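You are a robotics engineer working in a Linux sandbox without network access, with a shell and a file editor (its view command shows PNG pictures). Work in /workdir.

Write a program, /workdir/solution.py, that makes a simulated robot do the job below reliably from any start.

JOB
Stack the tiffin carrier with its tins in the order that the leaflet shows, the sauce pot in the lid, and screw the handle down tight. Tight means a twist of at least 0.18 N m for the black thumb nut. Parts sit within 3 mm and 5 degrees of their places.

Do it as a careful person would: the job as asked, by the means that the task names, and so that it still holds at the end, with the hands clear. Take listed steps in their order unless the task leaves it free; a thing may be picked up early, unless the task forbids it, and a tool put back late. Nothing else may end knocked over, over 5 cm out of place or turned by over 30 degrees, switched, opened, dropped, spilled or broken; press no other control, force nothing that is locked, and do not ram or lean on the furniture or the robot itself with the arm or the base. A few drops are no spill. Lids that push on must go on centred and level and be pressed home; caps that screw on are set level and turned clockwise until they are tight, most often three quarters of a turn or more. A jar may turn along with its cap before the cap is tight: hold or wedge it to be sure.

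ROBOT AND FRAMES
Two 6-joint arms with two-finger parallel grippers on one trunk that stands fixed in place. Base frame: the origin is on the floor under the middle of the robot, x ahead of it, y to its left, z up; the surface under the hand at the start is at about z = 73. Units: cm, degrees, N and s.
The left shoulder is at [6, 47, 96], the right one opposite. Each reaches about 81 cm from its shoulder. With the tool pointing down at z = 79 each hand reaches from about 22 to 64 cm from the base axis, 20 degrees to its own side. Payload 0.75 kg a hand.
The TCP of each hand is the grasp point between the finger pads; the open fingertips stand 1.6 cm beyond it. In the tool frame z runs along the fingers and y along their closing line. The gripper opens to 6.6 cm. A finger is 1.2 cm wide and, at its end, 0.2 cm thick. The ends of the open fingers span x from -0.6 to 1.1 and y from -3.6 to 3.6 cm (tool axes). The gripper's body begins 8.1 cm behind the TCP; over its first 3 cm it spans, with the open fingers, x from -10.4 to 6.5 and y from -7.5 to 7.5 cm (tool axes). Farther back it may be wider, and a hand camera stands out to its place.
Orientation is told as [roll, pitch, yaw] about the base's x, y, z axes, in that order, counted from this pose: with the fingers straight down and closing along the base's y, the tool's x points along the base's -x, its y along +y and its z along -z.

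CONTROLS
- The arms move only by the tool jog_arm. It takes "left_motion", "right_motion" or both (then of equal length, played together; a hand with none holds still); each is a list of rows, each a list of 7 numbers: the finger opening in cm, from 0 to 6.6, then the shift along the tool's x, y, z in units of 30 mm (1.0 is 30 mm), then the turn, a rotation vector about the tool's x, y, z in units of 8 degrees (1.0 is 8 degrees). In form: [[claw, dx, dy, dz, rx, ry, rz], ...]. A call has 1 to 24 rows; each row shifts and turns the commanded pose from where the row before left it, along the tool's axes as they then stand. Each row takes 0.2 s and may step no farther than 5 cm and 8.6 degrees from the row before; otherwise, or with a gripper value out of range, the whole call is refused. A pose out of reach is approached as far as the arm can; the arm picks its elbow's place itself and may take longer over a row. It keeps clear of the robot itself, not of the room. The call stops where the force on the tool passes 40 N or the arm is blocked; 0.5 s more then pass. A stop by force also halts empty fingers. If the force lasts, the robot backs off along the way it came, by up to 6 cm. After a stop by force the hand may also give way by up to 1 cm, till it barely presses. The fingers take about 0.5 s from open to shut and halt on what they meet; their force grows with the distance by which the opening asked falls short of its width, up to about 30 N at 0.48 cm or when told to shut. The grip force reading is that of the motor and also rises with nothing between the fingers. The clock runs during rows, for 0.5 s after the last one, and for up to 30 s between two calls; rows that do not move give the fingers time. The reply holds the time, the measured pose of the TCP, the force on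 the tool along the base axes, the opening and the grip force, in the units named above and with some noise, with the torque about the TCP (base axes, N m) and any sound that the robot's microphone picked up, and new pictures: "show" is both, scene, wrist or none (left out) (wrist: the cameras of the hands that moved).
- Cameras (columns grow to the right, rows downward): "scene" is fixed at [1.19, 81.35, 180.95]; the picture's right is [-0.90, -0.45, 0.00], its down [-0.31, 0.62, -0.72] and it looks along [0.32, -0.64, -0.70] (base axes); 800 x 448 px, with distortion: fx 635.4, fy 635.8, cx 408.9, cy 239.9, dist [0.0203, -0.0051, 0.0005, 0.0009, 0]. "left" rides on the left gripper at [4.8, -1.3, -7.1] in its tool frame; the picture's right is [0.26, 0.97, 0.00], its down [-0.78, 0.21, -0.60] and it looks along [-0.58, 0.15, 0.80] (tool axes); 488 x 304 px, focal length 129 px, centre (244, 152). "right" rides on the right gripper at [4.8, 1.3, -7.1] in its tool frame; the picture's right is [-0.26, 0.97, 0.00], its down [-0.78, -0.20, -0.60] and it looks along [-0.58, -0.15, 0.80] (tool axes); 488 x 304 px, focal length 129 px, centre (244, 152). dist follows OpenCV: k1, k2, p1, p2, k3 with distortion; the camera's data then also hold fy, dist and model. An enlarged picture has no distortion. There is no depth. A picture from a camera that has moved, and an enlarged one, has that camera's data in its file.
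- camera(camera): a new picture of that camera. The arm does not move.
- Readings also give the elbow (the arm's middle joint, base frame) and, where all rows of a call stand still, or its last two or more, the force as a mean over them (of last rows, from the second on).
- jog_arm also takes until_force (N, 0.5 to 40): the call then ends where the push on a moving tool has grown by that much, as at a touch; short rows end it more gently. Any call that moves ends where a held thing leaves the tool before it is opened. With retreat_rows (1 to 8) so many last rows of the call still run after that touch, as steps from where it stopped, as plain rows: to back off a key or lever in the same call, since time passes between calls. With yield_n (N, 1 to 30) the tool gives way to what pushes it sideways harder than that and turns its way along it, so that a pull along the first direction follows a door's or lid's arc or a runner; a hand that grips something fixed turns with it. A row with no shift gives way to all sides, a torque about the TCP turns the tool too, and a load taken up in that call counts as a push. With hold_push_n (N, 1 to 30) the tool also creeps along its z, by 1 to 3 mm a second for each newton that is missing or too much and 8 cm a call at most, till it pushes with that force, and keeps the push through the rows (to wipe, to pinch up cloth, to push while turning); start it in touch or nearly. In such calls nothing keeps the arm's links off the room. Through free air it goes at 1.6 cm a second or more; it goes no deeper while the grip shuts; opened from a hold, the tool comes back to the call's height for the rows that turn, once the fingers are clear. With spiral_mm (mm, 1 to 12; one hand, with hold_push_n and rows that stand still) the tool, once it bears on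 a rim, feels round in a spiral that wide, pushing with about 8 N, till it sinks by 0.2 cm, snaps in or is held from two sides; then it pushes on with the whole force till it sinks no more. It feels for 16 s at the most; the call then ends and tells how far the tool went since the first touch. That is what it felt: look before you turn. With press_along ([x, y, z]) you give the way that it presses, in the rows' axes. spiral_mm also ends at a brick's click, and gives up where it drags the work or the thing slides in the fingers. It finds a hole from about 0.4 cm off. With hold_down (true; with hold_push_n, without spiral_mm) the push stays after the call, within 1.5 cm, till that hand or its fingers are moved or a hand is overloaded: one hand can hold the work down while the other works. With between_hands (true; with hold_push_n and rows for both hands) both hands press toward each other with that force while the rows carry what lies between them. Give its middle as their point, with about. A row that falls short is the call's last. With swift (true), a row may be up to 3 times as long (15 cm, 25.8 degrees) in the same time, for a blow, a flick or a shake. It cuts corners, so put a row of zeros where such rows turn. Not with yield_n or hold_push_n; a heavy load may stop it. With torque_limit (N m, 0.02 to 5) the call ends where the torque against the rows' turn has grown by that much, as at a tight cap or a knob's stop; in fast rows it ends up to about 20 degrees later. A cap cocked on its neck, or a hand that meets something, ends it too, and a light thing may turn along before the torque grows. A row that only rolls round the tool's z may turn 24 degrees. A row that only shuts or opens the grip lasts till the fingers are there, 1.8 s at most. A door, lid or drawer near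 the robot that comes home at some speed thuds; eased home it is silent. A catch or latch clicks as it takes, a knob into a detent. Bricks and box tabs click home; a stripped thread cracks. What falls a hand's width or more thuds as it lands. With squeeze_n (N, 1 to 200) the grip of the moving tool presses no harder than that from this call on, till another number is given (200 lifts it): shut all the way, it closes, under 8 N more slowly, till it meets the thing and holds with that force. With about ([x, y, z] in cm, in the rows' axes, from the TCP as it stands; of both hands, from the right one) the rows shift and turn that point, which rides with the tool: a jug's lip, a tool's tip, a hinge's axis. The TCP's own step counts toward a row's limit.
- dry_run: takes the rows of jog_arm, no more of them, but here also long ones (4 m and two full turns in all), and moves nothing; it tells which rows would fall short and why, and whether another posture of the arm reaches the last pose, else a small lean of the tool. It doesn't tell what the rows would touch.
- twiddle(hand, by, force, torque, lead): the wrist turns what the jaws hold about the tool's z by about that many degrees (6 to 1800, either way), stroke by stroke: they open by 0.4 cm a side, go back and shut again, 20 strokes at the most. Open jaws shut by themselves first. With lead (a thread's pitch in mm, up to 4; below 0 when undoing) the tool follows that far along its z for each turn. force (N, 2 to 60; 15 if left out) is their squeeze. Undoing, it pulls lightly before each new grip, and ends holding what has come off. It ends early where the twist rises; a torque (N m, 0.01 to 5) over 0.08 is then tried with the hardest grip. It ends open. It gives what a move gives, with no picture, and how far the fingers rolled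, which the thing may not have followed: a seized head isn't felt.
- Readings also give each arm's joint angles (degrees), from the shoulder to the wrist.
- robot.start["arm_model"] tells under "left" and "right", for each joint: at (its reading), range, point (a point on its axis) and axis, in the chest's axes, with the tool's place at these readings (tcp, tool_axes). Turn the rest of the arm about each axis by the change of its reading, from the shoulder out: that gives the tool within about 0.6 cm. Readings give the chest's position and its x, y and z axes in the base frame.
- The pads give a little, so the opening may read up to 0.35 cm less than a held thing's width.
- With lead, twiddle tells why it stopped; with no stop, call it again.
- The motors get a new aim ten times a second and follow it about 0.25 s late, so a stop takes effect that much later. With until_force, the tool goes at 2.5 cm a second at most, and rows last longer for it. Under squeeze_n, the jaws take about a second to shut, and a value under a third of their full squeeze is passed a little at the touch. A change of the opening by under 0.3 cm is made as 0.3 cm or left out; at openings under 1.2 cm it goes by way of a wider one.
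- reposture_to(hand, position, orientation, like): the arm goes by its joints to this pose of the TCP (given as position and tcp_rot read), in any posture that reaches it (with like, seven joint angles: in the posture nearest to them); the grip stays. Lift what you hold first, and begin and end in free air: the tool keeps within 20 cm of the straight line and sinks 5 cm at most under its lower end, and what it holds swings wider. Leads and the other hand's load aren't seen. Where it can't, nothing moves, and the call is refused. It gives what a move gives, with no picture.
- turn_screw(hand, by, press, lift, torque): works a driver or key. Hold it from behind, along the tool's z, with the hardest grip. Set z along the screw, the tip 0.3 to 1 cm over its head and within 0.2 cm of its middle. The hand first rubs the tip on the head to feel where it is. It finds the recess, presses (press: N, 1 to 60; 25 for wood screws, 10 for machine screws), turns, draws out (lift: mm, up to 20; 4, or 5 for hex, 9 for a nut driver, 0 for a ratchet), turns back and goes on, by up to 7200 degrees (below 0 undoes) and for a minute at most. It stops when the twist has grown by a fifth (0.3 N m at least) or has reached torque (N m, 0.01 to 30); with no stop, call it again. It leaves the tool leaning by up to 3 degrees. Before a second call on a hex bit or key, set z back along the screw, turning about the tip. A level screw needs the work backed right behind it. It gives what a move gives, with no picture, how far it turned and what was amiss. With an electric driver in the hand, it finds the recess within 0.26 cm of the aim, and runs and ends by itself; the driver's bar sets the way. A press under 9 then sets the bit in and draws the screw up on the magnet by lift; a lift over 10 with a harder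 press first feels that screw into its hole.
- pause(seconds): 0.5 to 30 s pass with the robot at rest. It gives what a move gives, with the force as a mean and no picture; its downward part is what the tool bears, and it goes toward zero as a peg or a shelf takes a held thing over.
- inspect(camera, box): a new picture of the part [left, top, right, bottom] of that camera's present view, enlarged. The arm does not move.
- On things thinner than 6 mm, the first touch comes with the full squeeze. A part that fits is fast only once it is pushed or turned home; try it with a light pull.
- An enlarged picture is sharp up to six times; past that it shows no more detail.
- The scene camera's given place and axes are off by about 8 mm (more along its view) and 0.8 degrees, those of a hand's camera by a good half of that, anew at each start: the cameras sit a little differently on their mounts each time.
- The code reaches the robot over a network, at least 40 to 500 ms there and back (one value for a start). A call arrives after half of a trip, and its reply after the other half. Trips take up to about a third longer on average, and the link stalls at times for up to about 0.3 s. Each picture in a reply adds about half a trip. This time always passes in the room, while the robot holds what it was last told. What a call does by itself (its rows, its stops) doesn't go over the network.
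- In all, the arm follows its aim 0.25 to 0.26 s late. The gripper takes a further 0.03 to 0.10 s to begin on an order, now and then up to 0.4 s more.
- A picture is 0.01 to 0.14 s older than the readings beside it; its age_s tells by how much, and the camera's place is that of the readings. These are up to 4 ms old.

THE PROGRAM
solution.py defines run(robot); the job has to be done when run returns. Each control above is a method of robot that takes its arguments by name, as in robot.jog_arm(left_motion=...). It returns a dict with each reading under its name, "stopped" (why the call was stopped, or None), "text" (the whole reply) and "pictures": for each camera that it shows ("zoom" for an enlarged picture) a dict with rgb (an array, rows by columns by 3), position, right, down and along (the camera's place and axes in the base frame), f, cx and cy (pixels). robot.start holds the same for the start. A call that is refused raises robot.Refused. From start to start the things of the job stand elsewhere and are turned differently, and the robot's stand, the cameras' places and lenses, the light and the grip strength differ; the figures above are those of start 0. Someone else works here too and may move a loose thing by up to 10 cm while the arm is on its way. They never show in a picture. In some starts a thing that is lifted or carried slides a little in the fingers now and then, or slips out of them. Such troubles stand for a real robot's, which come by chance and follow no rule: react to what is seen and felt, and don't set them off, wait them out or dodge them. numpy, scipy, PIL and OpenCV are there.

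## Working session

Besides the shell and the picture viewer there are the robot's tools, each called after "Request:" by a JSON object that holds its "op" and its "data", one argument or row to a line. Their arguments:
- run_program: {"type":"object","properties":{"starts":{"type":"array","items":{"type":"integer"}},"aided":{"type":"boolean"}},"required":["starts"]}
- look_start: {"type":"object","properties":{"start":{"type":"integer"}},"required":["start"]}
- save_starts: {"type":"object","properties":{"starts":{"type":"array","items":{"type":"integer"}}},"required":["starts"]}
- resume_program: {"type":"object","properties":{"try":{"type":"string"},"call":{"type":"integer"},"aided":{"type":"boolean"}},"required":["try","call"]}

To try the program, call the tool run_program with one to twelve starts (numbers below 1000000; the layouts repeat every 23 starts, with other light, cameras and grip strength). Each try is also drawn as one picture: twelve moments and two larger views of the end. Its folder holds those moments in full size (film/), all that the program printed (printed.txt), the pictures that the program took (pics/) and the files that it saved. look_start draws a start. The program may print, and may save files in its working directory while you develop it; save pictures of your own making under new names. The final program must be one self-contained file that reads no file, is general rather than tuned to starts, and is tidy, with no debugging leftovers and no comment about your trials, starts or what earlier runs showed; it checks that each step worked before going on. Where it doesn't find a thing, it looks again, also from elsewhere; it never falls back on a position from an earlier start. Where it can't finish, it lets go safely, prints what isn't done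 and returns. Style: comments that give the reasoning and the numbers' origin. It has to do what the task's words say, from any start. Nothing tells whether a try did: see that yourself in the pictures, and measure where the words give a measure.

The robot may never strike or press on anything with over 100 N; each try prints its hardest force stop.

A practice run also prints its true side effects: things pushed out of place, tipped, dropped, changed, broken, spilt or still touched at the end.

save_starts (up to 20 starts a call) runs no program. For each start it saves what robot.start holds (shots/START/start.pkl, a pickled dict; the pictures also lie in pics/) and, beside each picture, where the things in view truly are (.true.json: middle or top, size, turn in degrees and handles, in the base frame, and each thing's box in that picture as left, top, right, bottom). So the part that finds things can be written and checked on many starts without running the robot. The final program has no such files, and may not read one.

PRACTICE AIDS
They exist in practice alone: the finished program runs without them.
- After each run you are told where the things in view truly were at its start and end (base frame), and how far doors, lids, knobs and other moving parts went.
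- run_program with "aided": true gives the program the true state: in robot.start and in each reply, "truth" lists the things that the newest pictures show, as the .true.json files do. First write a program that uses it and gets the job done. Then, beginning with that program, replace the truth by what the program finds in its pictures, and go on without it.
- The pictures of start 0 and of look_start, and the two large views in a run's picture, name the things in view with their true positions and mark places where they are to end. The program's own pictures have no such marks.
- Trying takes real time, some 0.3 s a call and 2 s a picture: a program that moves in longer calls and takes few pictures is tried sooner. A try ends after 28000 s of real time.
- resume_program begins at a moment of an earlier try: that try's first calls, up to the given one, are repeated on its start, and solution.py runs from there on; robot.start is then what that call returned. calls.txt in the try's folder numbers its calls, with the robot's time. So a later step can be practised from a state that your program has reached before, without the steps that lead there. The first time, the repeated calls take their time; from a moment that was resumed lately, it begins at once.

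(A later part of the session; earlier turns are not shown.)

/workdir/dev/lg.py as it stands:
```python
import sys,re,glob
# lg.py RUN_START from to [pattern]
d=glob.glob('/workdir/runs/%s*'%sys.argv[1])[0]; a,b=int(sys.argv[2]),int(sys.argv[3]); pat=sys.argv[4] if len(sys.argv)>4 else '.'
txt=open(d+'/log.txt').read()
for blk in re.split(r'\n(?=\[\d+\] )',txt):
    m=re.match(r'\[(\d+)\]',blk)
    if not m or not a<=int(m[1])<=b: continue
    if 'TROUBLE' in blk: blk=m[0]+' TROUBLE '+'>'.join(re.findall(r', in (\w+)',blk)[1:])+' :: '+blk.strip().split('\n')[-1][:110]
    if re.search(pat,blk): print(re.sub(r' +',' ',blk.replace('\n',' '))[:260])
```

```bash
cd /workdir; cat runs/068_start337/printed.txt | cut -c1-250 | tail -30; grep -n TROUBLE runs/068_start337/log.txt | head; python dev/lg.py 068_start337 0 3000 'TROUBLE|caught|search pot|found pot|confirm pot|track pot|pot' | tail -70; cat dev/harness.py
```

```text
Trouble: the right arm stopped: stopped in row 6 (right hand): the held thing left the tool; the commanded pose is now the measured one
Trouble: the left arm stopped: stopped in row 19 (left hand): the held thing left the tool; the commanded pose is now the measured one
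Trouble: the right arm stopped: stopped in row 20 (right hand): the held thing left the tool; the commanded pose is now the measured one
Trouble: the fingers missed the pot
Trouble: the pot is not where it was
Trouble: the right arm stopped: stopped in row 3 (right hand): the held thing left the tool; the commanded pose is now the measured one
Trouble: the pot is not where it was
Trouble: the pot is not where it was
Giving up: six tries at one step have failed
Not done: fitting the pot, fitting the handle, fitting the nut 1, fitting the nut 2, tightening the nuts.
calls 596 real 1083 sim 839.8
123:[259] TROUBLE Traceback (most recent call last):
207:[392] TROUBLE Traceback (most recent call last):
287:[517] TROUBLE Traceback (most recent call last):
313:[538] TROUBLE Traceback (most recent call last):
332:[547] TROUBLE Traceback (most recent call last):
353:[565] TROUBLE Traceback (most recent call last):
378:[574] TROUBLE Traceback (most recent call last):
397:[588] TROUBLE Traceback (most recent call last):
[36] search pot 1.54 [28. 22.75 73.8 ] h0.0 t0.0
[36] found pot [27.98 22.98 74.12] h-1.5 t1.4 [0.88 0.84 0.91 0.94 1. ]
[259] TROUBLE fit_next>approach>travel>follow>send :: <run_path>.Stopped: the right arm stopped: stopped in row 6 (right hand): the held thing left the tool; the co
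[392] TROUBLE fit_next>fetch>relocate>put>travel>follow>send :: <run_path>.Stopped: the left arm stopped: stopped in row 19 (left hand): the held thing left the tool; the com
[481] relocate pot left [31.93 -2.3 73.8 ] h-15.0 t0.0 0.0 False
[484] confirm pot 0.9 moved 0.05 [27.96 22.86 74.09] h-0.6 t1.8
[486] confirm pot 0.89 moved 0.18 [27.93 22.84 74.08] h1.2 t3.1
[488] at pot [ 0.01 -0.02 0.02 -0.24 0.06 -0.2 ] [-1.7 2.2 2.7]
[491] track pot 0.84 [0.78 0.73] [-0.04 0.05 0.19 -2.23 -2.54 -0.33]
[494] track pot 0.85 [0.83 0.8 ] [ 0.02 0.01 -0.01 1.08 0.1 0.03]
[498] put pot [ 0.06 -0.01 -0.06 0.23 -0.14 -0.24] [-0.7 3.1 9.8]
[502] confirm pot 0.9 moved 0.06 [31.86 -2.26 73.8 ] h-15.2 t0.0
[507] confirm pot 0.94 moved 0.06 [31.88 -2.28 73.8 ] h-12.8 t0.1
[510] confirm pot 0.92 moved 0.12 [31.87 -2.28 73.81] h-12.0 t0.1
[513] at pot [ 0.1 -0.05 -0.07 0.06 0.17 0.17] [0.1 1.3 1.7]
[516] track pot 0.94 [0.87 0.89] [ 0.06 0.06 -0.03 1.21 -1.07 3.08]
[517] TROUBLE fit_next>approach>travel>follow>send :: <run_path>.Stopped: the right arm stopped: stopped in row 20 (right hand): the held thing left the tool; the c
[528] caught [0. 0.56 0. 0.73 0.8 0.35 0.4 0.27 0.59 0. 0. 0.23 0.26] [ 45.89 -14.66 89.18] h59.4 t19.2
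[532] sits pot [ 5.59 4.24 -3.99] 21.39
[535] at pot [-0. 0.03 0.02 -0.14 -0.24 0.16] [0.1 0.8 2.7]
[538] TROUBLE fit_next>bed>retake>close_on :: <run_path>.Trouble: the fingers missed the pot
[547] TROUBLE fit_next>bed>g>observe :: <run_path>.Lost: the pot is not where it was
[556] caught [0. 0.6 0.75 0.68 0.67 0. 0.39 0.34 0.24 0.36 0.35 0.45 0. ] [ 46.07 -14.77 89.66] h61.6 t21.8
[560] sits pot [ 4.49 2. -0.38] 22.85
[564] at pot [ 0.06 -0.03 0. -0.19 -0.09 -0.15] [-0.1 1. 2.3]
[565] TROUBLE fit_next>bed>retake>close_on>grip>send :: <run_path>.Stopped: the right arm stopped: stopped in row 3 (right hand): the held thing left the tool; the co
[574] TROUBLE fit_next>bed>g>observe :: <run_path>.Lost: the pot is not where it was
[584] caught [0. 0.72 0.67 0.64 0.67 0. 0.36 0. 0.27 0.2 0.33 0.64 0.26] [ 45.95 -14.1 90.2 ] h59.9 t22.3
[588] TROUBLE fit_next>bed>g>observe :: <run_path>.Lost: the pot is not where it was
import pickle, time, sys, os, glob, traceback
np.set_printoptions(precision=2, suppress=True, linewidth=200, legacy="1.25")
class Counted:
    def __init__(s, robot, n=0): s.r, s.n, s.start, s.Refused, s.last = robot, n, robot.start, robot.Refused, robot.start
    def __getattr__(s, k):
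        f = getattr(s.r, k)
        def call(**a):
            s.last = f(**a); s.n += 1
            if k in ('camera', 'inspect'):
                os.makedirs('rep', exist_ok=True)
                for name, p in s.last['pictures'].items():
                    cv2.imwrite('rep/%04d_%s.png' % (s.n, name), p['rgb'][:, :, ::-1]); pickle.dump({q: v for q, v in p.items() if q != 'rgb'}, open('rep/%04d_%s.pkl' % (s.n, name), 'wb'))
            else: open('moves.txt', 'a').write('%d %s %s\n' % (s.n, k, s.last['text'].replace('\n', ' | ')))
            return s.last
        return call
class _P(pickle.Pickler):
    def persistent_id(s, o):
        if isinstance(o, Counted): return 'robot'
        if isinstance(o, type) and o.__name__ in globals() and globals()[o.__name__] is o and o.__module__ == Counted.__module__: return 'c:' + o.__name__
        if isinstance(o, dict) and 'pictures' in o: return 'reply'
        if o is Grasp: return 'c:Grasp'
        if _rb[0] and o is _rb[0].Refused: return 'refused'
def save(job, tag='', extra=None, name='state'):
    rb = job.arms[0].robot; os.makedirs('rep', exist_ok=True)
    with open(f'rep/{name}_{rb.n}.pkl', 'wb') as f: _P(f).dump((job, extra))
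    if tag: debug('SAVED', tag)
def load(robot, path, cls=None, extra=False):
    rb = Counted(robot, int(path.split('_')[-1][:-4])) if hasattr(robot, 'Refused') else robot
    class U(pickle.Unpickler):
        def persistent_load(s, p): return rb if p == 'robot' else getattr(robot, 'Refused', KeyError) if p == 'refused' else getattr(robot, 'start', {}) if p == 'reply' else globals().get(p[2:], Job)
    job, e = U(open(path, 'rb')).load()
    if cls: job.__class__ = cls
    return (job, e) if extra else job
def resume(robot, run, n, cls=None): return load(robot, glob.glob(f'/workdir/runs/{run}*/rep/state_{n}.pkl')[0], cls)
LOG = [None]
def debug(*a): print(NOW(), *[round(float(x), 2) if isinstance(x, (float, np.floating)) else x for x in a], file=LOG[0], flush=True)
_rb = [None]
def NOW(): return '[%s]' % (_rb[0].n if _rb[0] else '')
_init = Counted.__init__
def _i2(s, *a): _init(s, *a); _rb[0] = s
Counted.__init__ = _i2
def pp(T): return '%s h%.1f t%.1f' % (T[:3, 3], heading(T), tilt(T))
#ONLINE
LOG[0] = open('log.txt', 'a')
def _wrap(cls, name):
    f = getattr(cls, name)
    def g(self, *a, **k):
        save(self, '', (a, k), name)
        return f(self, *a, **k)
    setattr(cls, name, g)
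for _n in ("observe", "pick", "gauge", "examine", "seek"):
    for _c in (Scout, Worker, Fitter, Screwer, Job):
        if _n in _c.__dict__: _wrap(_c, _n)
```

```bash
cd /workdir; for d in runs/068_* runs/055_* runs/051_*; do echo "$d: $(grep -c Trouble $d/printed.txt) troubles; drops: $(grep -c 'left the tool' $d/printed.txt); $(grep -E 'stacked|Giving' $d/printed.txt | cut -c1-100)"; done; cat dev/m.py
```

```text
runs/068_start143: 0 troubles; drops: 0; The carrier is stacked; its nuts have borne 0.44 and 0.26 N m.
runs/068_start300: 1 troubles; drops: 0; The carrier is stacked; its nuts have borne 0.44 and 0.27 N m.
runs/068_start311: 6 troubles; drops: 0; Giving up: six tries at one step have failed
runs/068_start314: 0 troubles; drops: 0; The carrier is stacked; its nuts have borne 0.34 and 0.26 N m.
runs/068_start315: 1 troubles; drops: 1; The carrier is stacked; its nuts have borne 0.40 and 0.28 N m.
runs/068_start316: 2 troubles; drops: 1; The carrier is stacked; its nuts have borne 0.27 and 0.26 N m.
runs/068_start319: 1 troubles; drops: 0; The carrier is stacked; its nuts have borne 0.34 and 0.26 N m.
runs/068_start320: 3 troubles; drops: 0; The carrier is stacked; its nuts have borne 0.47 and 0.27 N m.
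runs/068_start328: 1 troubles; drops: 0; The carrier is stacked; its nuts have borne 0.33 and 0.28 N m.
runs/068_start332: 1 troubles; drops: 1; The carrier is stacked; its nuts have borne 0.34 and 0.27 N m.
runs/068_start336: 0 troubles; drops: 0; The carrier is stacked; its nuts have borne 0.38 and 0.30 N m.
runs/068_start337: 8 troubles; drops: 4; Giving up: six tries at one step have failed
runs/055_start132: 0 troubles; drops: 0; The carrier is stacked; its nuts have borne 0.42 and 0.29 N m.
runs/055_start133: 6 troubles; drops: 1; Giving up: six tries at one step have failed
runs/055_start134: 1 troubles; drops: 1; The carrier is stacked; its nuts have borne 0.34 and 0.27 N m.
runs/055_start135: 0 troubles; drops: 0; The carrier is stacked; its nuts have borne 0.29 and 0.27 N m.
runs/055_start136: 1 troubles; drops: 0; The carrier is stacked; its nuts have borne 0.35 and 0.29 N m.
runs/055_start137: 3 troubles; drops: 0; The carrier is stacked; its nuts have borne 0.47 and 0.32 N m.
runs/055_start138: 0 troubles; drops: 0; The carrier is stacked; its nuts have borne 0.28 and 0.27 N m.
runs/055_start139: 0 troubles; drops: 0; The carrier is stacked; its nuts have borne 0.29 and 0.26 N m.
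runs/055_start140: 1 troubles; drops: 0; The carrier is stacked; its nuts have borne 0.27 and 0.26 N m.
runs/055_start141: 2 troubles; drops: 0; The carrier is stacked; its nuts have borne 0.31 and 0.30 N m.
runs/055_start142: 2 troubles; drops: 1; The carrier is stacked; its nuts have borne 0.27 and 0.27 N m.
runs/055_start143: 3 troubles; drops: 0; Giving up: the parts keep coming out of place
runs/051_start120: 1 troubles; drops: 0; The carrier is stacked; its nuts have borne 0.32 and 0.27 N m.
runs/051_start121: 1 troubles; drops: 0; The carrier is stacked; its nuts have borne 0.33 and 0.27 N m.
runs/051_start122: 3 troubles; drops: 1; The carrier is stacked; its nuts have borne 0.38 and 0.26 N m.
runs/051_start123: 2 troubles; drops: 2; The carrier is stacked; its nuts have borne 0.38 and 0.26 N m.
runs/051_start124: 1 troubles; drops: 1; The carrier is stacked; its nuts have borne 0.27 and 0.26 N m.
runs/051_start125: 0 troubles; drops: 0; The carrier is stacked; its nuts have borne 0.29 and 0.27 N m.
runs/051_start126: 0 troubles; drops: 0; The carrier is stacked; its nuts have borne 0.28 and 0.27 N m.
runs/051_start127: 2 troubles; drops: 0; The carrier is stacked; its nuts have borne 0.26 and 0.26 N m.
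runs/051_start128: 1 troubles; drops: 1; The carrier is stacked; its nuts have borne 0.41 and 0.28 N m.
runs/051_start129: 0 troubles; drops: 0; The carrier is stacked; its nuts have borne 0.39 and 0.26 N m.
runs/051_start130: 1 troubles; drops: 0; The carrier is stacked; its nuts have borne 0.37 and 0.27 N m.
runs/051_start131: 1 troubles; drops: 1; The carrier is stacked; its nuts have borne 0.36 and 0.29 N m.
import sys,glob,cv2,numpy as np
# m.py run_dir [ncols width] patterns...
d=glob.glob('/workdir/runs/'+sys.argv[1]+'*')[0];nc=int(sys.argv[2]);w=int(sys.argv[3]);fs=[]
for p in sys.argv[4:]: fs+=sorted(glob.glob(f'{d}/{p}' if '/' in p else f'{d}/rep/{p.zfill(4) if p.isdigit() else p}*.png'))
ims=[]
for f in fs:
    i=cv2.imread(f);i=cv2.resize(i,(w,int(i.shape[0]*w/i.shape[1])),interpolation=cv2.INTER_AREA if w<i.shape[1] else cv2.INTER_CUBIC);cv2.putText(i,f.split('/')[-1][:-4],(3,14),0,.5,(0,0,255),1);ims.append(i)
H=max(i.shape[0] for i in ims);o=np.zeros((H*((len(ims)+nc-1)//nc),w*nc,3),np.uint8)
for k,a in enumerate(ims): o[k//nc*H:k//nc*H+a.shape[0],k%nc*w:k%nc*w+w]=a
cv2.imwrite('/workdir/pics/a.png',o);print(len(fs))
```

```bash
cd /workdir; ls runs/068_start337/rep | grep -E "^05[2-9]" | tr '\n' ' '; ls runs/068_start337/rep | grep -E "state|seek" | tr '\n' ' '; echo; ls runs/068_start311/rep | grep -E "state|seek" | tr '\n' ' '; python dev/lg.py 068_start311 680 3000 'TROUBLE|caught|search|found|confirm|pot|sits' | tail -70; python dev/m.py 068_start337 3 600 'film/*' ; ls runs/068_start337/film
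```

```text
0526_left.pkl 0526_left.png 0527_right.pkl 0527_right.png 0528_zoom.pkl 0528_zoom.png 0529_left.pkl 0529_left.png 0530_right.pkl 0530_right.png 0531_zoom.pkl 0531_zoom.png 0532_zoom.pkl 0532_zoom.png 0544_left.pkl 0544_left.png 0545_right.pkl 0545_right.png 0546_zoom.pkl 0546_zoom.png 0547_zoom.pkl 0547_zoom.png 0554_left.pkl 0554_left.png 0555_right.pkl 0555_right.png 0556_zoom.pkl 0556_zoom.png 0557_left.pkl 0557_left.png 0558_right.pkl 0558_right.png 0559_zoom.pkl 0559_zoom.png 0560_zoom.pkl 0560_zoom.png 0571_left.pkl 0571_left.png 0572_right.pkl 0572_right.png 0573_zoom.pkl 0573_zoom.png 0574_zoom.pkl 0574_zoom.png 0582_left.pkl 0582_left.png 0583_right.pkl 0583_right.png 0584_zoom.pkl 0584_zoom.png 0585_left.pkl 0585_left.png 0586_right.pkl 0586_right.png 0587_zoom.pkl 0587_zoom.png 0588_zoom.pkl 0588_zoom.png seek_265.pkl seek_397.pkl state_138.pkl state_248.pkl state_320.pkl state_377.pkl state_481.pkl 
seek_706.pkl state_143.pkl state_263.pkl state_316.pkl state_394.pkl state_476.pkl state_542.pkl state_643.pkl [697] caught [0.33 0. 0. 0.3 0.39 0.44] [ 49.42 -19.36 90.97] h-66.2 t101.5
[697] TROUBLE fit_next>screw_on>check_top :: <run_path>.Lost: the handle is not where it was
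[706] caught [0.34 0.36 0.35 0. 0.4 0.46] [ 47.88 -18.8 91.1 ] h-63.5 t109.4
[710] search handle 0.79 [46. -9.75 73.8 ] h60.0 t0.0
[710] found handle [46. -9.75 73.8 ] h60.0 t0.0 []
[710] search handle 0.92 [42. -7.5 73.8] h60.0 t0.0
[710] found handle [43.51 -8.85 74.9 ] h76.2 t93.0 []
[712] search handle 0.94 [68.75 8.25 73.8 ] h56.0 t0.0
[712] found handle [68.75 8.25 73.8 ] h56.0 t0.0 []
[712] search handle 1.0 [68.75 11.25 73.8 ] h84.0 t0.0
[712] found handle [68.75 11.04 74.73] h82.2 t87.2 []
[714] search handle 0.94 [68.75 8.25 73.8 ] h56.0 t0.0
[714] found handle [68.75 8.25 73.8 ] h56.0 t0.0 []
[714] search handle 1.04 [ 29. -17. 73.8] h-76.0 t0.0
[714] found handle [ 29. -17. 74.1] h-76.0 t93.0 []
[717] search handle 1.05 [30.75 -0.75 73.8 ] h72.0 t0.0
[717] found handle [31.47 -0.6 74.11] h68.8 t8.9 [0.51]
[717] search handle 1.14 [ 29. -17.25 73.8 ] h-76.0 t0.0
[717] found handle [ 30.2 -20.72 74.98] h-98.8 t67.4 [0.54]
[719] search handle 0.94 [68.75 8.25 73.8 ] h56.0 t0.0
[719] found handle [71.97 8.6 74.3 ] h66.3 t14.3 [0.58]
[719] search handle 1.07 [ 79.25 -55. 73.8 ] h84.0 t0.0
[719] found handle [ 79.25 -55. 74.1 ] h84.0 t93.0 []
[721] search handle 0.87 [68.75 7.75 73.8 ] h60.0 t0.0
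[721] found handle [69.53 7.49 73.39] h61.5 t14.8 [0.4]
[721] search handle 1.07 [ 79.25 -55. 73.8 ] h84.0 t0.0
[721] found handle [ 79.25 -55. 74.1 ] h84.0 t93.0 []
[723] search handle 0.87 [68.75 7.75 73.8 ] h60.0 t0.0
[723] found handle [68.75 7.75 73.8 ] h60.0 t0.0 []
[723] search handle 1.07 [ 79.25 -55. 73.8 ] h84.0 t0.0
[723] found handle [ 79.25 -55. 74.1 ] h84.0 t93.0 []
[726] search handle 0.78 [68.75 9.5 73.8 ] h88.0 t0.0
[726] found handle [69.03 9.08 73.64] h87.7 t4.1 [0.42]
[726] search handle 1.06 [ 79.25 -55. 73.8 ] h84.0 t0.0
[726] found handle [ 79.25 -55. 74.1 ] h84.0 t93.0 []
[728] search handle 0.8 [39.75 49. 73.8 ] h72.0 t0.0
[728] found handle [39.56 50.47 73.71] h74.1 t12.1 [0.56]
[728] search handle 1.06 [ 79.25 -55. 73.8 ] h84.0 t0.0
[728] found handle [ 79.25 -55. 74.1 ] h84.0 t93.0 []
[730] search handle 0.8 [39.75 49. 73.8 ] h72.0 t0.0
[730] found handle [39.62 49.72 73.46] h72.1 t4.8 [0.43]
[730] search handle 1.06 [ 79.25 -55. 73.8 ] h84.0 t0.0
[730] found handle [ 79.25 -55. 74.1 ] h84.0 t93.0 []
[732] search handle 0.75 [68.75 9.5 73.8 ] h84.0 t0.0
[732] found handle [70.85 8.59 72.57] h79.3 t7.6 [0.53 0.48 0.76 0.57 0.72]
[769] confirm nut 1 0.81 moved 0.11 [ 36.09 -27.75 73.78] h-15.0 t0.0
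[769] TROUBLE fit_next>fetch :: <run_path>.Trouble: the handle could not be taken
[773] TROUBLE fit_next>fetch :: <run_path>.Trouble: the handle could not be taken
[777] TROUBLE fit_next>fetch :: <run_path>.Trouble: the handle could not be taken
[781] TROUBLE fit_next>fetch :: <run_path>.Trouble: the handle could not be taken
[785] TROUBLE fit_next>fetch :: <run_path>.Trouble: the handle could not be taken
12
00_0s.png
01_25s.png
02_77s.png
03_104s.png
04_149s.png
05_190s.png
06_276s.png
07_342s.png
08_485s.png
09_607s.png
10_791s.png
11_840s.png
```

View /workdir/runs/068_start337/film.png

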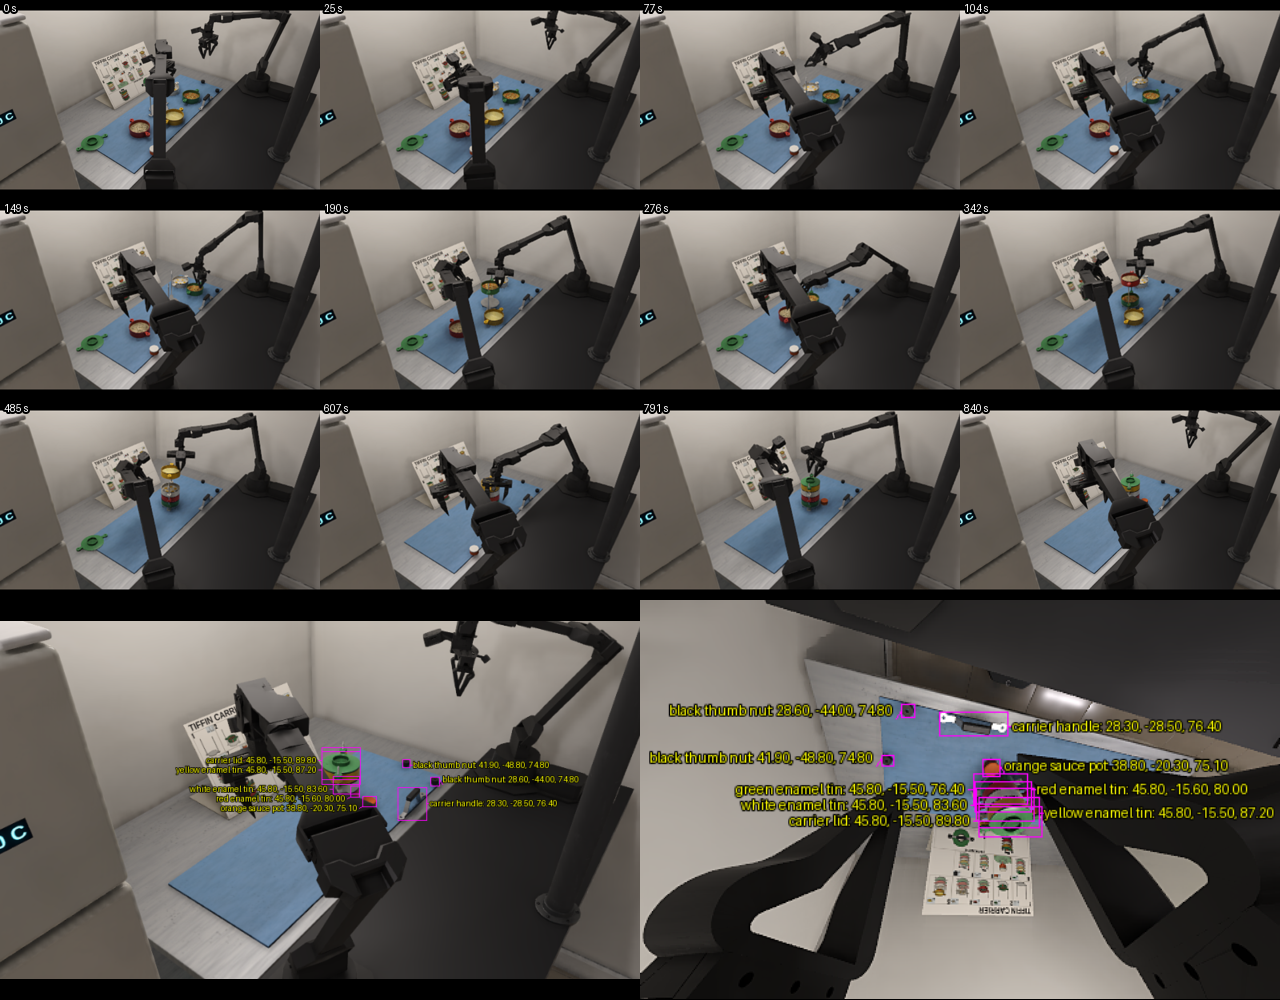

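```bash
cd /workdir; python dev/m.py 068_start311 3 660 0696 0705 0708 0710 0712 0714 0717 0719 0721; cp pics/a.png pics/b.png; python dev/m.py 068_start337 3 660 0484 0486 0491 0507 0526 0527 0528 0530 0531; cat dev/bench.py | head -60; cat dev/t46.py
```

```text
8
9
exec(open('/workdir/dev/t17.py').read().split("if __name__")[0])
class Replay:
    """Serves the pictures logged right after call n."""
    def __init__(s,run,n,skip=False):
        s.pics=[];s.n=n;s.run=run
        have=lambda k: glob.glob('%s/rep/%04d_*.png'%(rd(run),k))
        while skip and not have(n+1): n+=1
        while have(n+1): n+=1;s.pics.append(rep(run,n))
    def camera(s,camera):
        s.n+=1;return {'pictures':{camera:next(p for k,p in s.pics if k==camera)}}
    def inspect(s,camera,box):
        w=s.camera(camera)['pictures'][camera];c=np.reshape(box,(2,2)).mean(0)
        zs=[p for k,p in s.pics if k=='zoom' and np.linalg.norm(np.subtract(p['position'],w['position']))<2]
        if not zs: return {'pictures':{'zoom':w}}
        mid=lambda p: np.array([w['cx'],w['cy']])+(np.array([244,152])-[p['cx'],p['cy']])*w['f']/p['f']
        return {'pictures':{'zoom':min(zs,key=lambda p:np.linalg.norm(mid(p)-c))}}
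def states(pattern,name,top=1400):
    out=[]
    for d in sorted(glob.glob('/workdir/runs/'+pattern)):
        out+=[(d.split('/')[-1],n) for n in sorted(int(f.split('_')[-1][:-4]) for f in glob.glob(d+'/rep/%s_*'%name)) if n<top]
    return out
def state(run,name,n,skip=False):
    SEEN.clear();job,(a,k)=load(Replay(run,n,skip),'%s/rep/%s_%d.pkl'%(rd(run),name,n),extra=True);return job,a,k
import os
QUIET=open(os.devnull,'w')
exec(open('/workdir/dev/bench.py').read())
LOG[0]=QUIET
import sys
def go(run,n,blur,side='left'):
    job,a,k=state(run,'observe',n)
    th=a[0]
    if not th.place.hand or not k.get('zoomed') or k.get('touched'): return None
    job.watch=job.hover=lambda:None
    rp=job.right.robot; lw=next(p for k_,p in rp.pics if k_==side)
    if blur:
        for k_,p in rp.pics:
            if np.linalg.norm(np.subtract(p['position'],lw['position']))<2: p['rgb']=cv2.GaussianBlur(p['rgb'],(0,0),blur)
    try: return th.name,job.observe(*a,**k)*10
    except Trouble as e: return th.name,np.full((1,3),np.nan)
for run,n in states(sys.argv[1],'observe'):
    r=go(run,n,0)
    if r:
        b=go(run,n,1.2)
        print(run,n,r[0],'%.1f'%np.linalg.norm((b[1]-r[1])[:,:2],axis=1).max(),flush=True)
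```

View /workdir/pics/a.png

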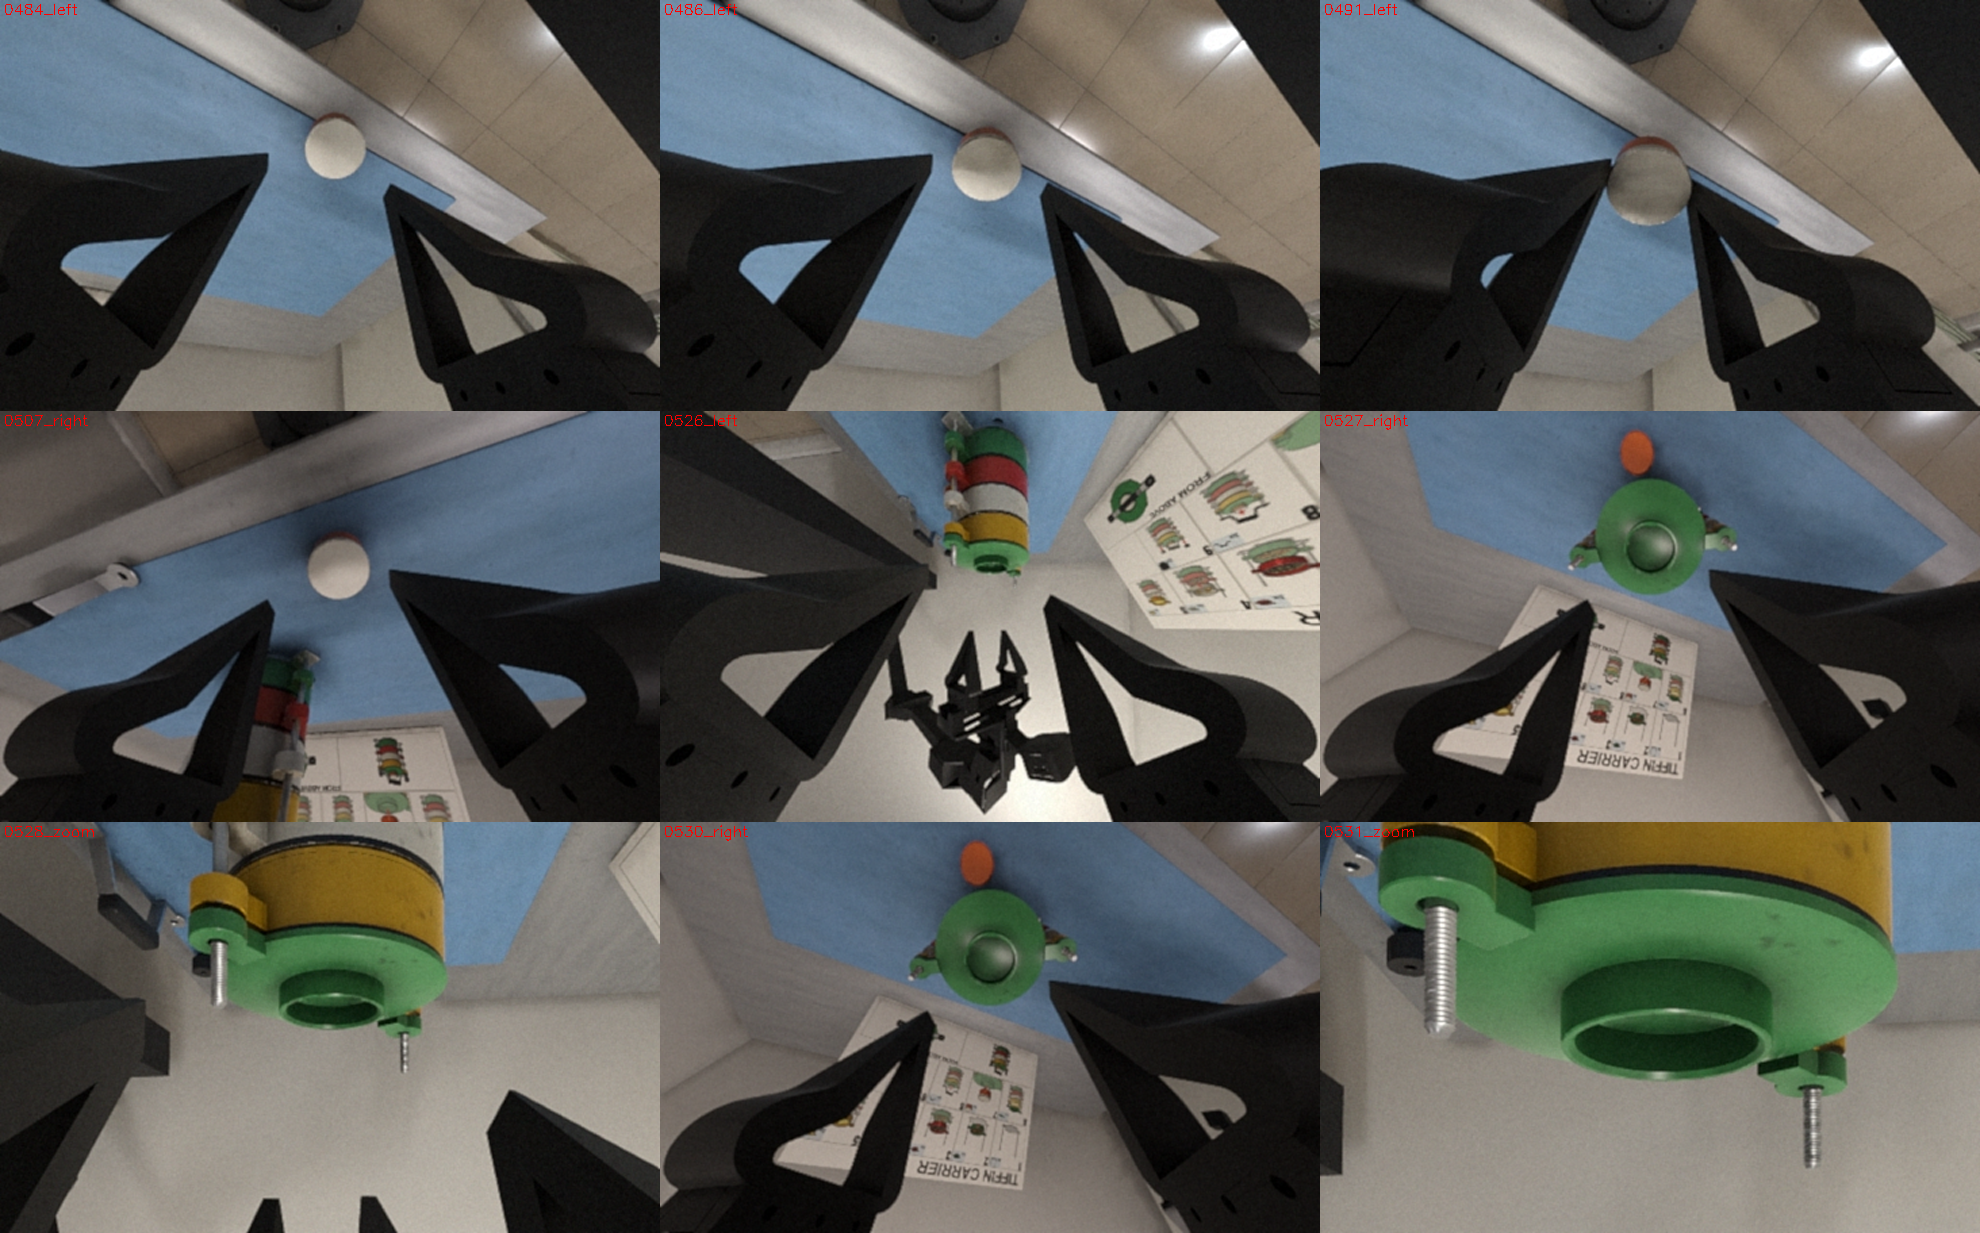

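View /workdir/pics/b.png

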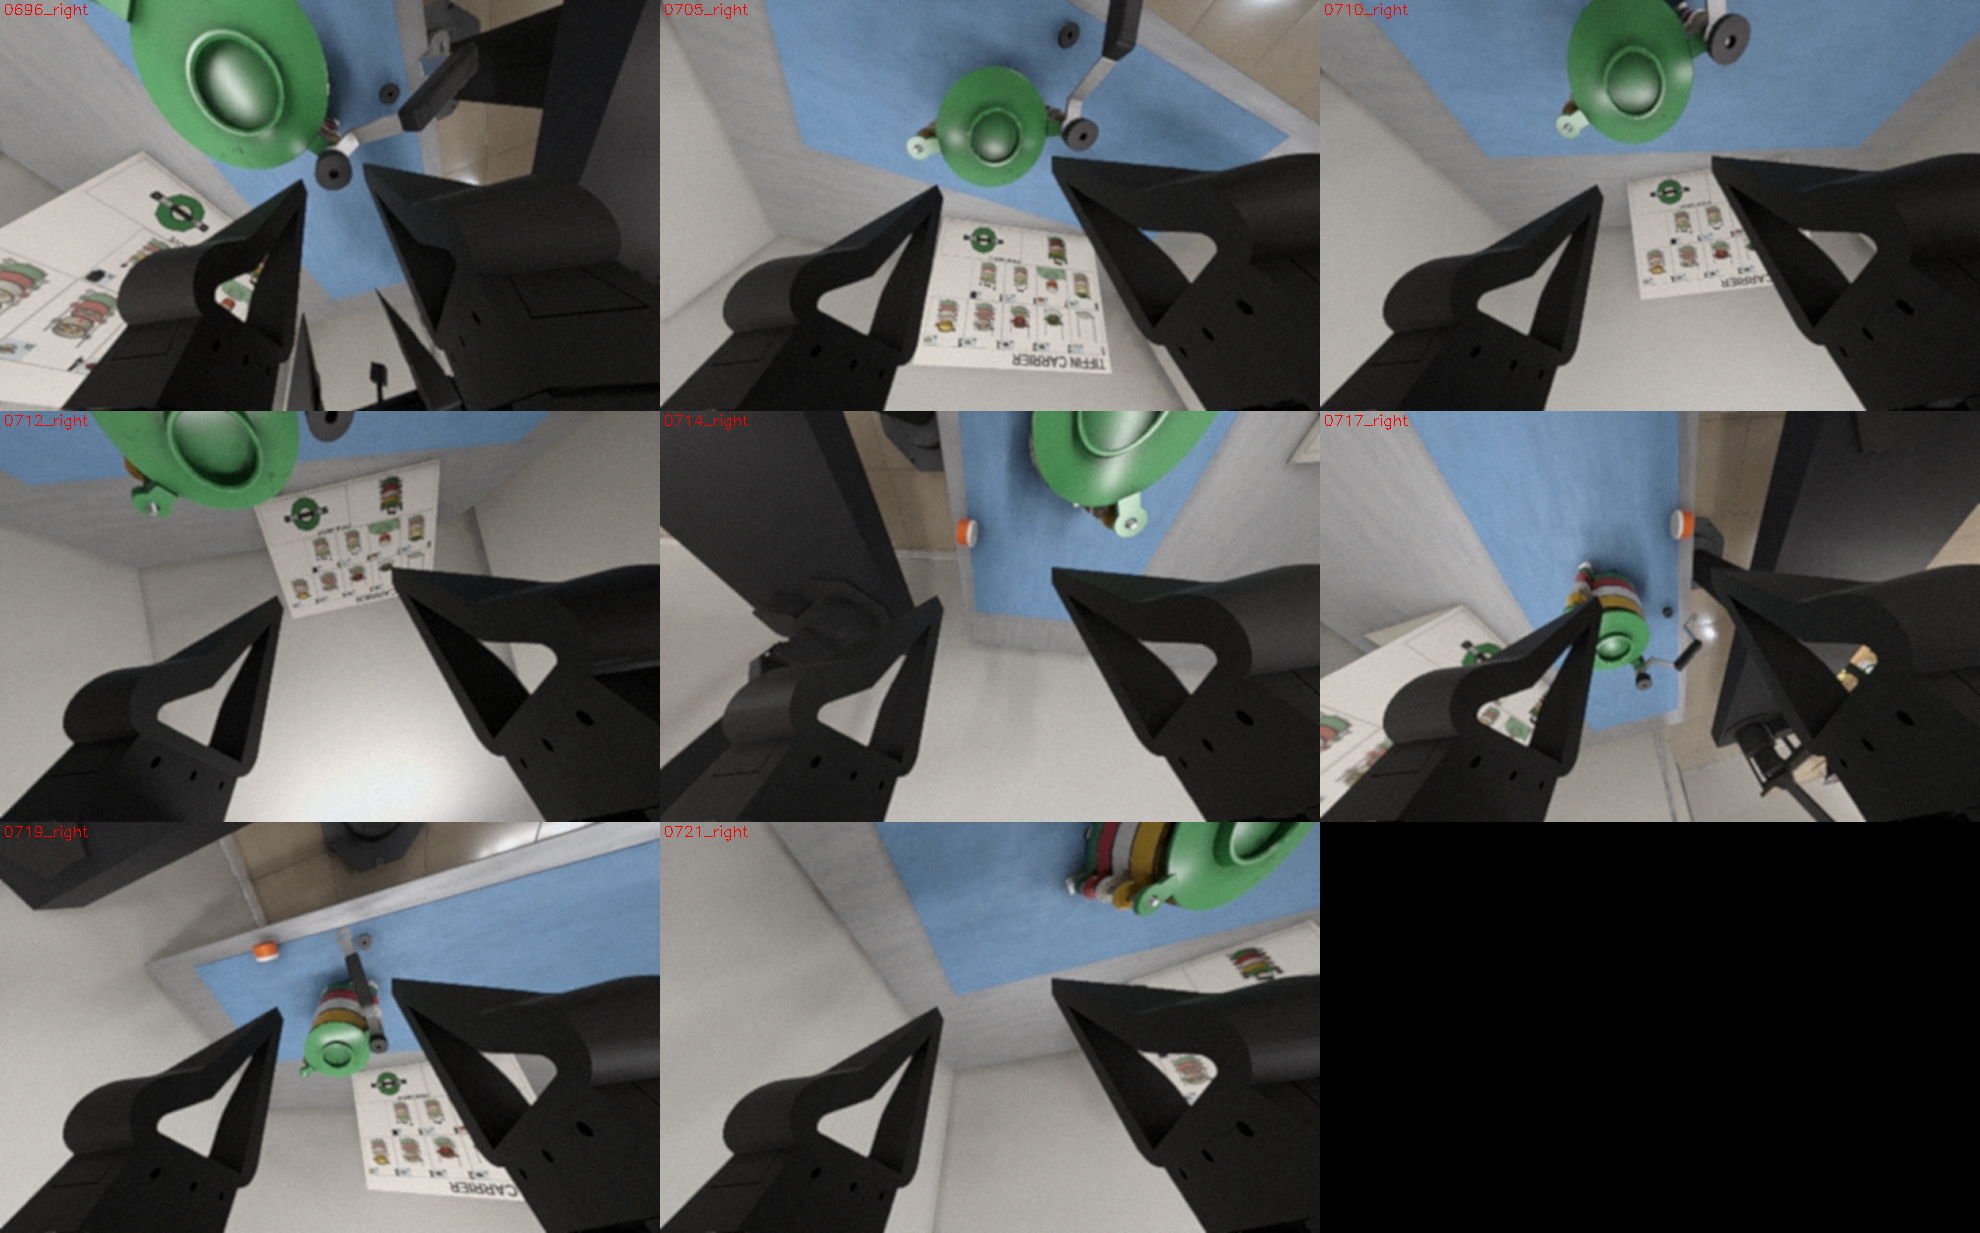

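```bash
cd /workdir; cat src/4_pictures.py | sed -n 1,138p; grep -h "search pot\|search handle" runs/068_*/log.txt runs/051_*/log.txt | grep -E "^\[(3[0-9]|4[0-9])\]" | awk '{print $3,$4}' | sort | tr '\n' ' '; cat dev/t17.py | head -40
```

```text
# ---------------------------------------------------------------------------
# Pictures, and fitting a shape to the edges in one
# ---------------------------------------------------------------------------

def camera_pose(data):
    u, _, v = np.linalg.svd(np.c_[data["right"], data["down"], data["along"]])
    pose = shift(*data["position"])
    pose[:3, :3] = u @ v
    return pose


class Picture:
    """A picture from a hand's camera, whole or enlarged."""

    def __init__(self, data, arm):
        self.rgb, self.f, self.arm, self.stance = data["rgb"], data["f"], arm, arm.stance
        self.centre = np.array([data["cx"], data["cy"]]) - .5
        self.read = camera_pose(data) @ inv(arm.mount)
        # The root evens out the grain between dark and bright parts.
        self.smooth = cv2.GaussianBlur(16 * np.sqrt(self.rgb.astype(np.float32) + 8), (0, 0), .8)
        self.gap, self.free = arm.gap, self._beside_fingers(arm.gap)

    def _beside_fingers(self, gap):
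        mask = np.zeros(self.rgb.shape[:2], np.uint8)
        for piece in fingers(gap):
            corners = self.pixels(carry(inv(self.arm.lens()), piece))
            cv2.fillConvexPoly(mask, cv2.convexHull(corners.astype(np.int32)), 1)
        # A margin of 2.5 degrees covers what isn't known of the camera's mount.
        return cv2.distanceTransform(1 - mask, cv2.DIST_L2, 3) > 2.5 * RAD * self.f

    def tool(self):
        return self.arm.true(self.read) @ self.stance.pose

    def camera(self):
        return self.tool() @ self.arm.lens()

    def pose_of(self, thing):
        """Where a thing was when the picture was taken."""
        return self.tool() @ thing.place.pose if thing.place.hand is self.arm else thing.pose

    def pixels(self, points):
        """The pixels of points given in the camera's frame."""
        return self.centre + self.f * points[..., :2] / np.maximum(points[..., 2:], .1)

    def shows(self, points):
        pixels = self.pixels(points)
        inner = np.clip(pixels, 3, np.subtract(self.free.shape[::-1], 4))
        u, v = inner.astype(int).T
        # The camera sits 1.3 cm off the hand's middle: fingers that are open farther hide nothing between them.
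        between = (np.abs(carry(self.arm.lens(), points)[:, 1]) < self.gap / 2) & (self.gap > 2.2)
        return (points[:, 2] > 1) & (inner == pixels).all(1) & (self.free[v, u] | between)

    def project(self, pose, points, directions):
        """Edge points in the camera's frame, their pixels and the edges' normals in the picture."""
        points = carry(pose, points)
        pixels = self.pixels(points)
        along = self.pixels(points + .01 * directions @ pose[:3, :3].T) - pixels
        along /= np.linalg.norm(along, axis=1, keepdims=True) + 1e-12
        return points, pixels, np.c_[-along[:, 1], along[:, 0]]

    def nearest_edges(self, pixels, normals, reach):
        """How far along each normal an edge lies, preferring strong and near ones, and a weight for it."""
        steps = np.arange(-reach - 2, reach + 2.1, .5)
        profile = 0
        for aside in (-1.2, 0, 1.2):
            line = (pixels + aside * normals[:, ::-1] * [1, -1])[:, None] + steps[:, None] * normals[:, None]
            profile += cv2.remap(self.smooth, line.astype(np.float32), None, cv2.INTER_LINEAR,
                                 borderMode=cv2.BORDER_REPLICATE) / 3
        slope = np.linalg.norm(profile[:, 2:] - profile[:, :-2], axis=2)
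        before, here, after, steps = slope[:, :-2], slope[:, 1:-1], slope[:, 2:], steps[2:-2]
        peak = (here >= before) & (here > after) & (here > 2.5)     # the grain gives slopes up to about 2
        best = (peak * here / (here + 12) * np.exp(-.5 * (steps / (.6 * reach)) ** 2)).argmax(1)
        before, here, after, peak = (a[np.arange(len(best)), best] for a in (before, here, after, peak))
        offset = steps[best] + .25 * (before - after) / np.minimum(before - 2 * here + after, -1e-6)
        return np.where(peak, offset, reach), peak * here / (here + 10)

    def outline(self, solids, pose, hidden):
        """The edge points, and their directions, that show of a shape at `pose` in the camera's frame."""
        eye = inv(pose)[:3, 3]
        nearest = min(solid.distance(eye[None])[0] for solid in solids)
        points, directions = outline(solids, eye, max(2.5 * nearest / self.f, .03),
                                     lambda p: self.shows(carry(pose, p)))
        if len(points):
            keep = ~hidden(points)
            points, directions = points[keep], directions[keep]
        # One point to three pixels, so that a far edge counts for no more than it shows.
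        keep = np.unique(self.pixels(carry(pose, points)) // 3, axis=0, return_index=True)[1]
        return points[keep], directions[keep]

    def edge_distances(self):
        """For each of eight directions, how many pixels it is to the nearest edge that faces so."""
        slopes = cv2.Sobel(self.smooth, -1, 1, 0) + 1j * cv2.Sobel(self.smooth, -1, 0, 1)
        slope = np.sqrt((slopes ** 2).sum(2))       # over the three colours; Sobel gives eight times the slope
        edges = cv2.Canny(slope.real.astype(np.int16), slope.imag.astype(np.int16), 16, 24, L2gradient=True) > 0
        facing = [np.abs(np.sin(np.angle(slope) - a)) < .3 for a in np.arange(8) * np.pi / 8]
        return np.array([cv2.distanceTransform(np.uint8(~(edges & ok)), cv2.DIST_L2, 3) for ok in facing])

    def scores(self, poses, points, directions, blur):
        """For many poses at once, the share of an outline that has a fitting edge within about `blur` pixels."""
        turns = poses[:, :3, :3].transpose(0, 2, 1).astype(np.float32)
        seen = np.float32(points) @ turns + np.float32(poses[:, None, :3, 3])
        along = np.float32(directions) @ turns
        along = along[..., :2] * seen[..., 2:] - seen[..., :2] * along[..., 2:]
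        facing = np.rint(np.arctan2(along[..., 0], -along[..., 1]) * 8 / np.pi).astype(int) % 8
        pixels = np.clip(np.rint(self.pixels(seen)), 0, np.subtract(self.free.shape[::-1], 1)).astype(int)
        return (1 / (1 + (self.edge_distances[facing, pixels[..., 1], pixels[..., 0]] / blur) ** 2)).mean(1)

    def fit(self, points, directions, pose, spread, reach):
        """Moves an outline, at `pose` in the camera's frame, onto the edges within `reach` pixels of it."""
        moved, prior = np.zeros(6), np.diag(1 / np.square(spread))
        for limit in np.geomspace(max(reach, 2), 2, 4 + int(3 * np.log2(max(reach, 2) / 2))):
            pose = pose @ from_vector(step) if moved.any() else pose
            seen, pixels, normals = self.project(pose, points, directions)
            offsets, weights = self.nearest_edges(pixels, normals, limit)
            across = np.c_[normals, -(normals * seen[:, :2]).sum(1) / seen[:, 2]] * self.f / seen[:, 2:]
            across = across @ pose[:3, :3]
            slopes = np.c_[across, np.cross(points, across) * RAD]
            step = np.zeros(6)
            for scale in (limit / 2, limit / 3, limit / 5, limit / 5):
                # An edge is found to about half a pixel; strays count less.
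                weighted = slopes.T * weights / (1 + ((offsets - slopes @ step) / scale) ** 2) / .5 ** 2
                step = np.linalg.solve(weighted @ slopes + prior, weighted @ offsets - prior @ moved)
            moved += step + 1e-12
        match = np.mean((np.abs(offsets - slopes @ step) < .8) & (weights > 0))
        return Fit(self, pose, weighted @ slopes, weighted @ offsets, step, match, points)


class Fit:
    """What one picture tells of a shape's pose: a quadratic cost round `pose` in the camera's frame."""

    def __init__(self, picture, pose, information, pull, step, match, points):
        self.picture, self.pose, self.match, self.points = picture, pose, match, points
        self.information = information + 1e-3 * np.eye(6)
        self.best = np.linalg.solve(self.information, pull + 1e-3 * step)
        self.found = pose @ from_vector(step)


handle 0.84 handle 0.97 handle 1.13 handle 1.17 handle 1.17 handle 1.18 handle 1.19 handle 1.2 handle 1.21 handle 1.21 handle 1.21 handle 1.21 handle 1.21 handle 1.21 handle 1.21 handle 1.22 handle 1.22 handle 1.23 handle 1.23 handle 1.24 handle 1.25 handle 1.26 handle 1.27 handle 1.27 handle 1.31 handle 1.34 pot 1.15 pot 1.37 pot 1.39 pot 1.4 pot 1.41 pot 1.47 pot 1.49 pot 1.5 pot 1.52 pot 1.52 pot 1.52 pot 1.53 pot 1.54 pot 1.54 pot 1.54 pot 1.54 pot 1.54 pot 1.54 pot 1.54 pot 1.54 pot 1.54 pot 1.54 pot 1.55 pot 1.55 exec(open('/workdir/dev/off.py').read())
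def marks(W,p,t,k,im=None):
    P=inv(p.camera())@p.pose_of(t);f=W.fit(p,t,.01)
    if im is None: im=draw(p,[],k)
    if not f: return im
    eye=inv(P)[:3,3];pts,dirs=outline(t.solids,eye,max(.05,3*np.linalg.norm(P[:3,3])/p.f/k*1.5),lambda x:p.shows(carry(P,x)))
    for o in W.things:
        if o not in(t,W.board):
            for s in o.solids: kp=~s.hides(carry(inv(o.pose)@t.pose,pts),carry(inv(o.pose),p.camera()[:3,3]),0.);pts,dirs=pts[kp],dirs[kp]
    _,px,nm=p.project(P,pts,dirs);off,w=p.nearest_edges(px,nm,2);ok=(np.abs(off)<.8)&(w>0)
    im=draw(p,px[ok],k,im,(0,255,255));return draw(p,px[~ok],k,im,(0,0,255))
def crop(p,im,t,k,w=640,h=480):
    c=(p.pixels(carry(inv(p.camera())@p.pose_of(t),[[0,0,2]]))[0]*k).astype(int);x=np.clip(c[0]-w//2,0,im.shape[1]-w);y=np.clip(c[1]-h//2,0,im.shape[0]-h);return im[y:y+h,x:x+w]
def obs(run,n):
    SEEN.clear();job,a,kw=replay(run,'observe',n)
    try: job.observe(*a,**kw)
    except Exception as e: print('EXC',repr(e))
    return job,a[0],list(SEEN)
if __name__=='__main__':
    ims=[]
    for spec in sys.argv[1:]:
        s,n=spec.split(':');run='036_start'+s if '_' not in s else s
        n=max(int(f.split('_')[-1][:-4]) for f in glob.glob(rd(run)+'/rep/observe_*') if int(f.split('_')[-1][:-4])<int(n))
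        job,t,ps=obs(run,n)
        for p,k in zip(ps[:3],(4,3,1.6)):
            im=marks(job.world,p,t,k)
            if k!=3: im=marks(job.world,p,job.frame,k,im)
            ims.append(crop(p,im,t,k))
    sheet(ims,3)
```

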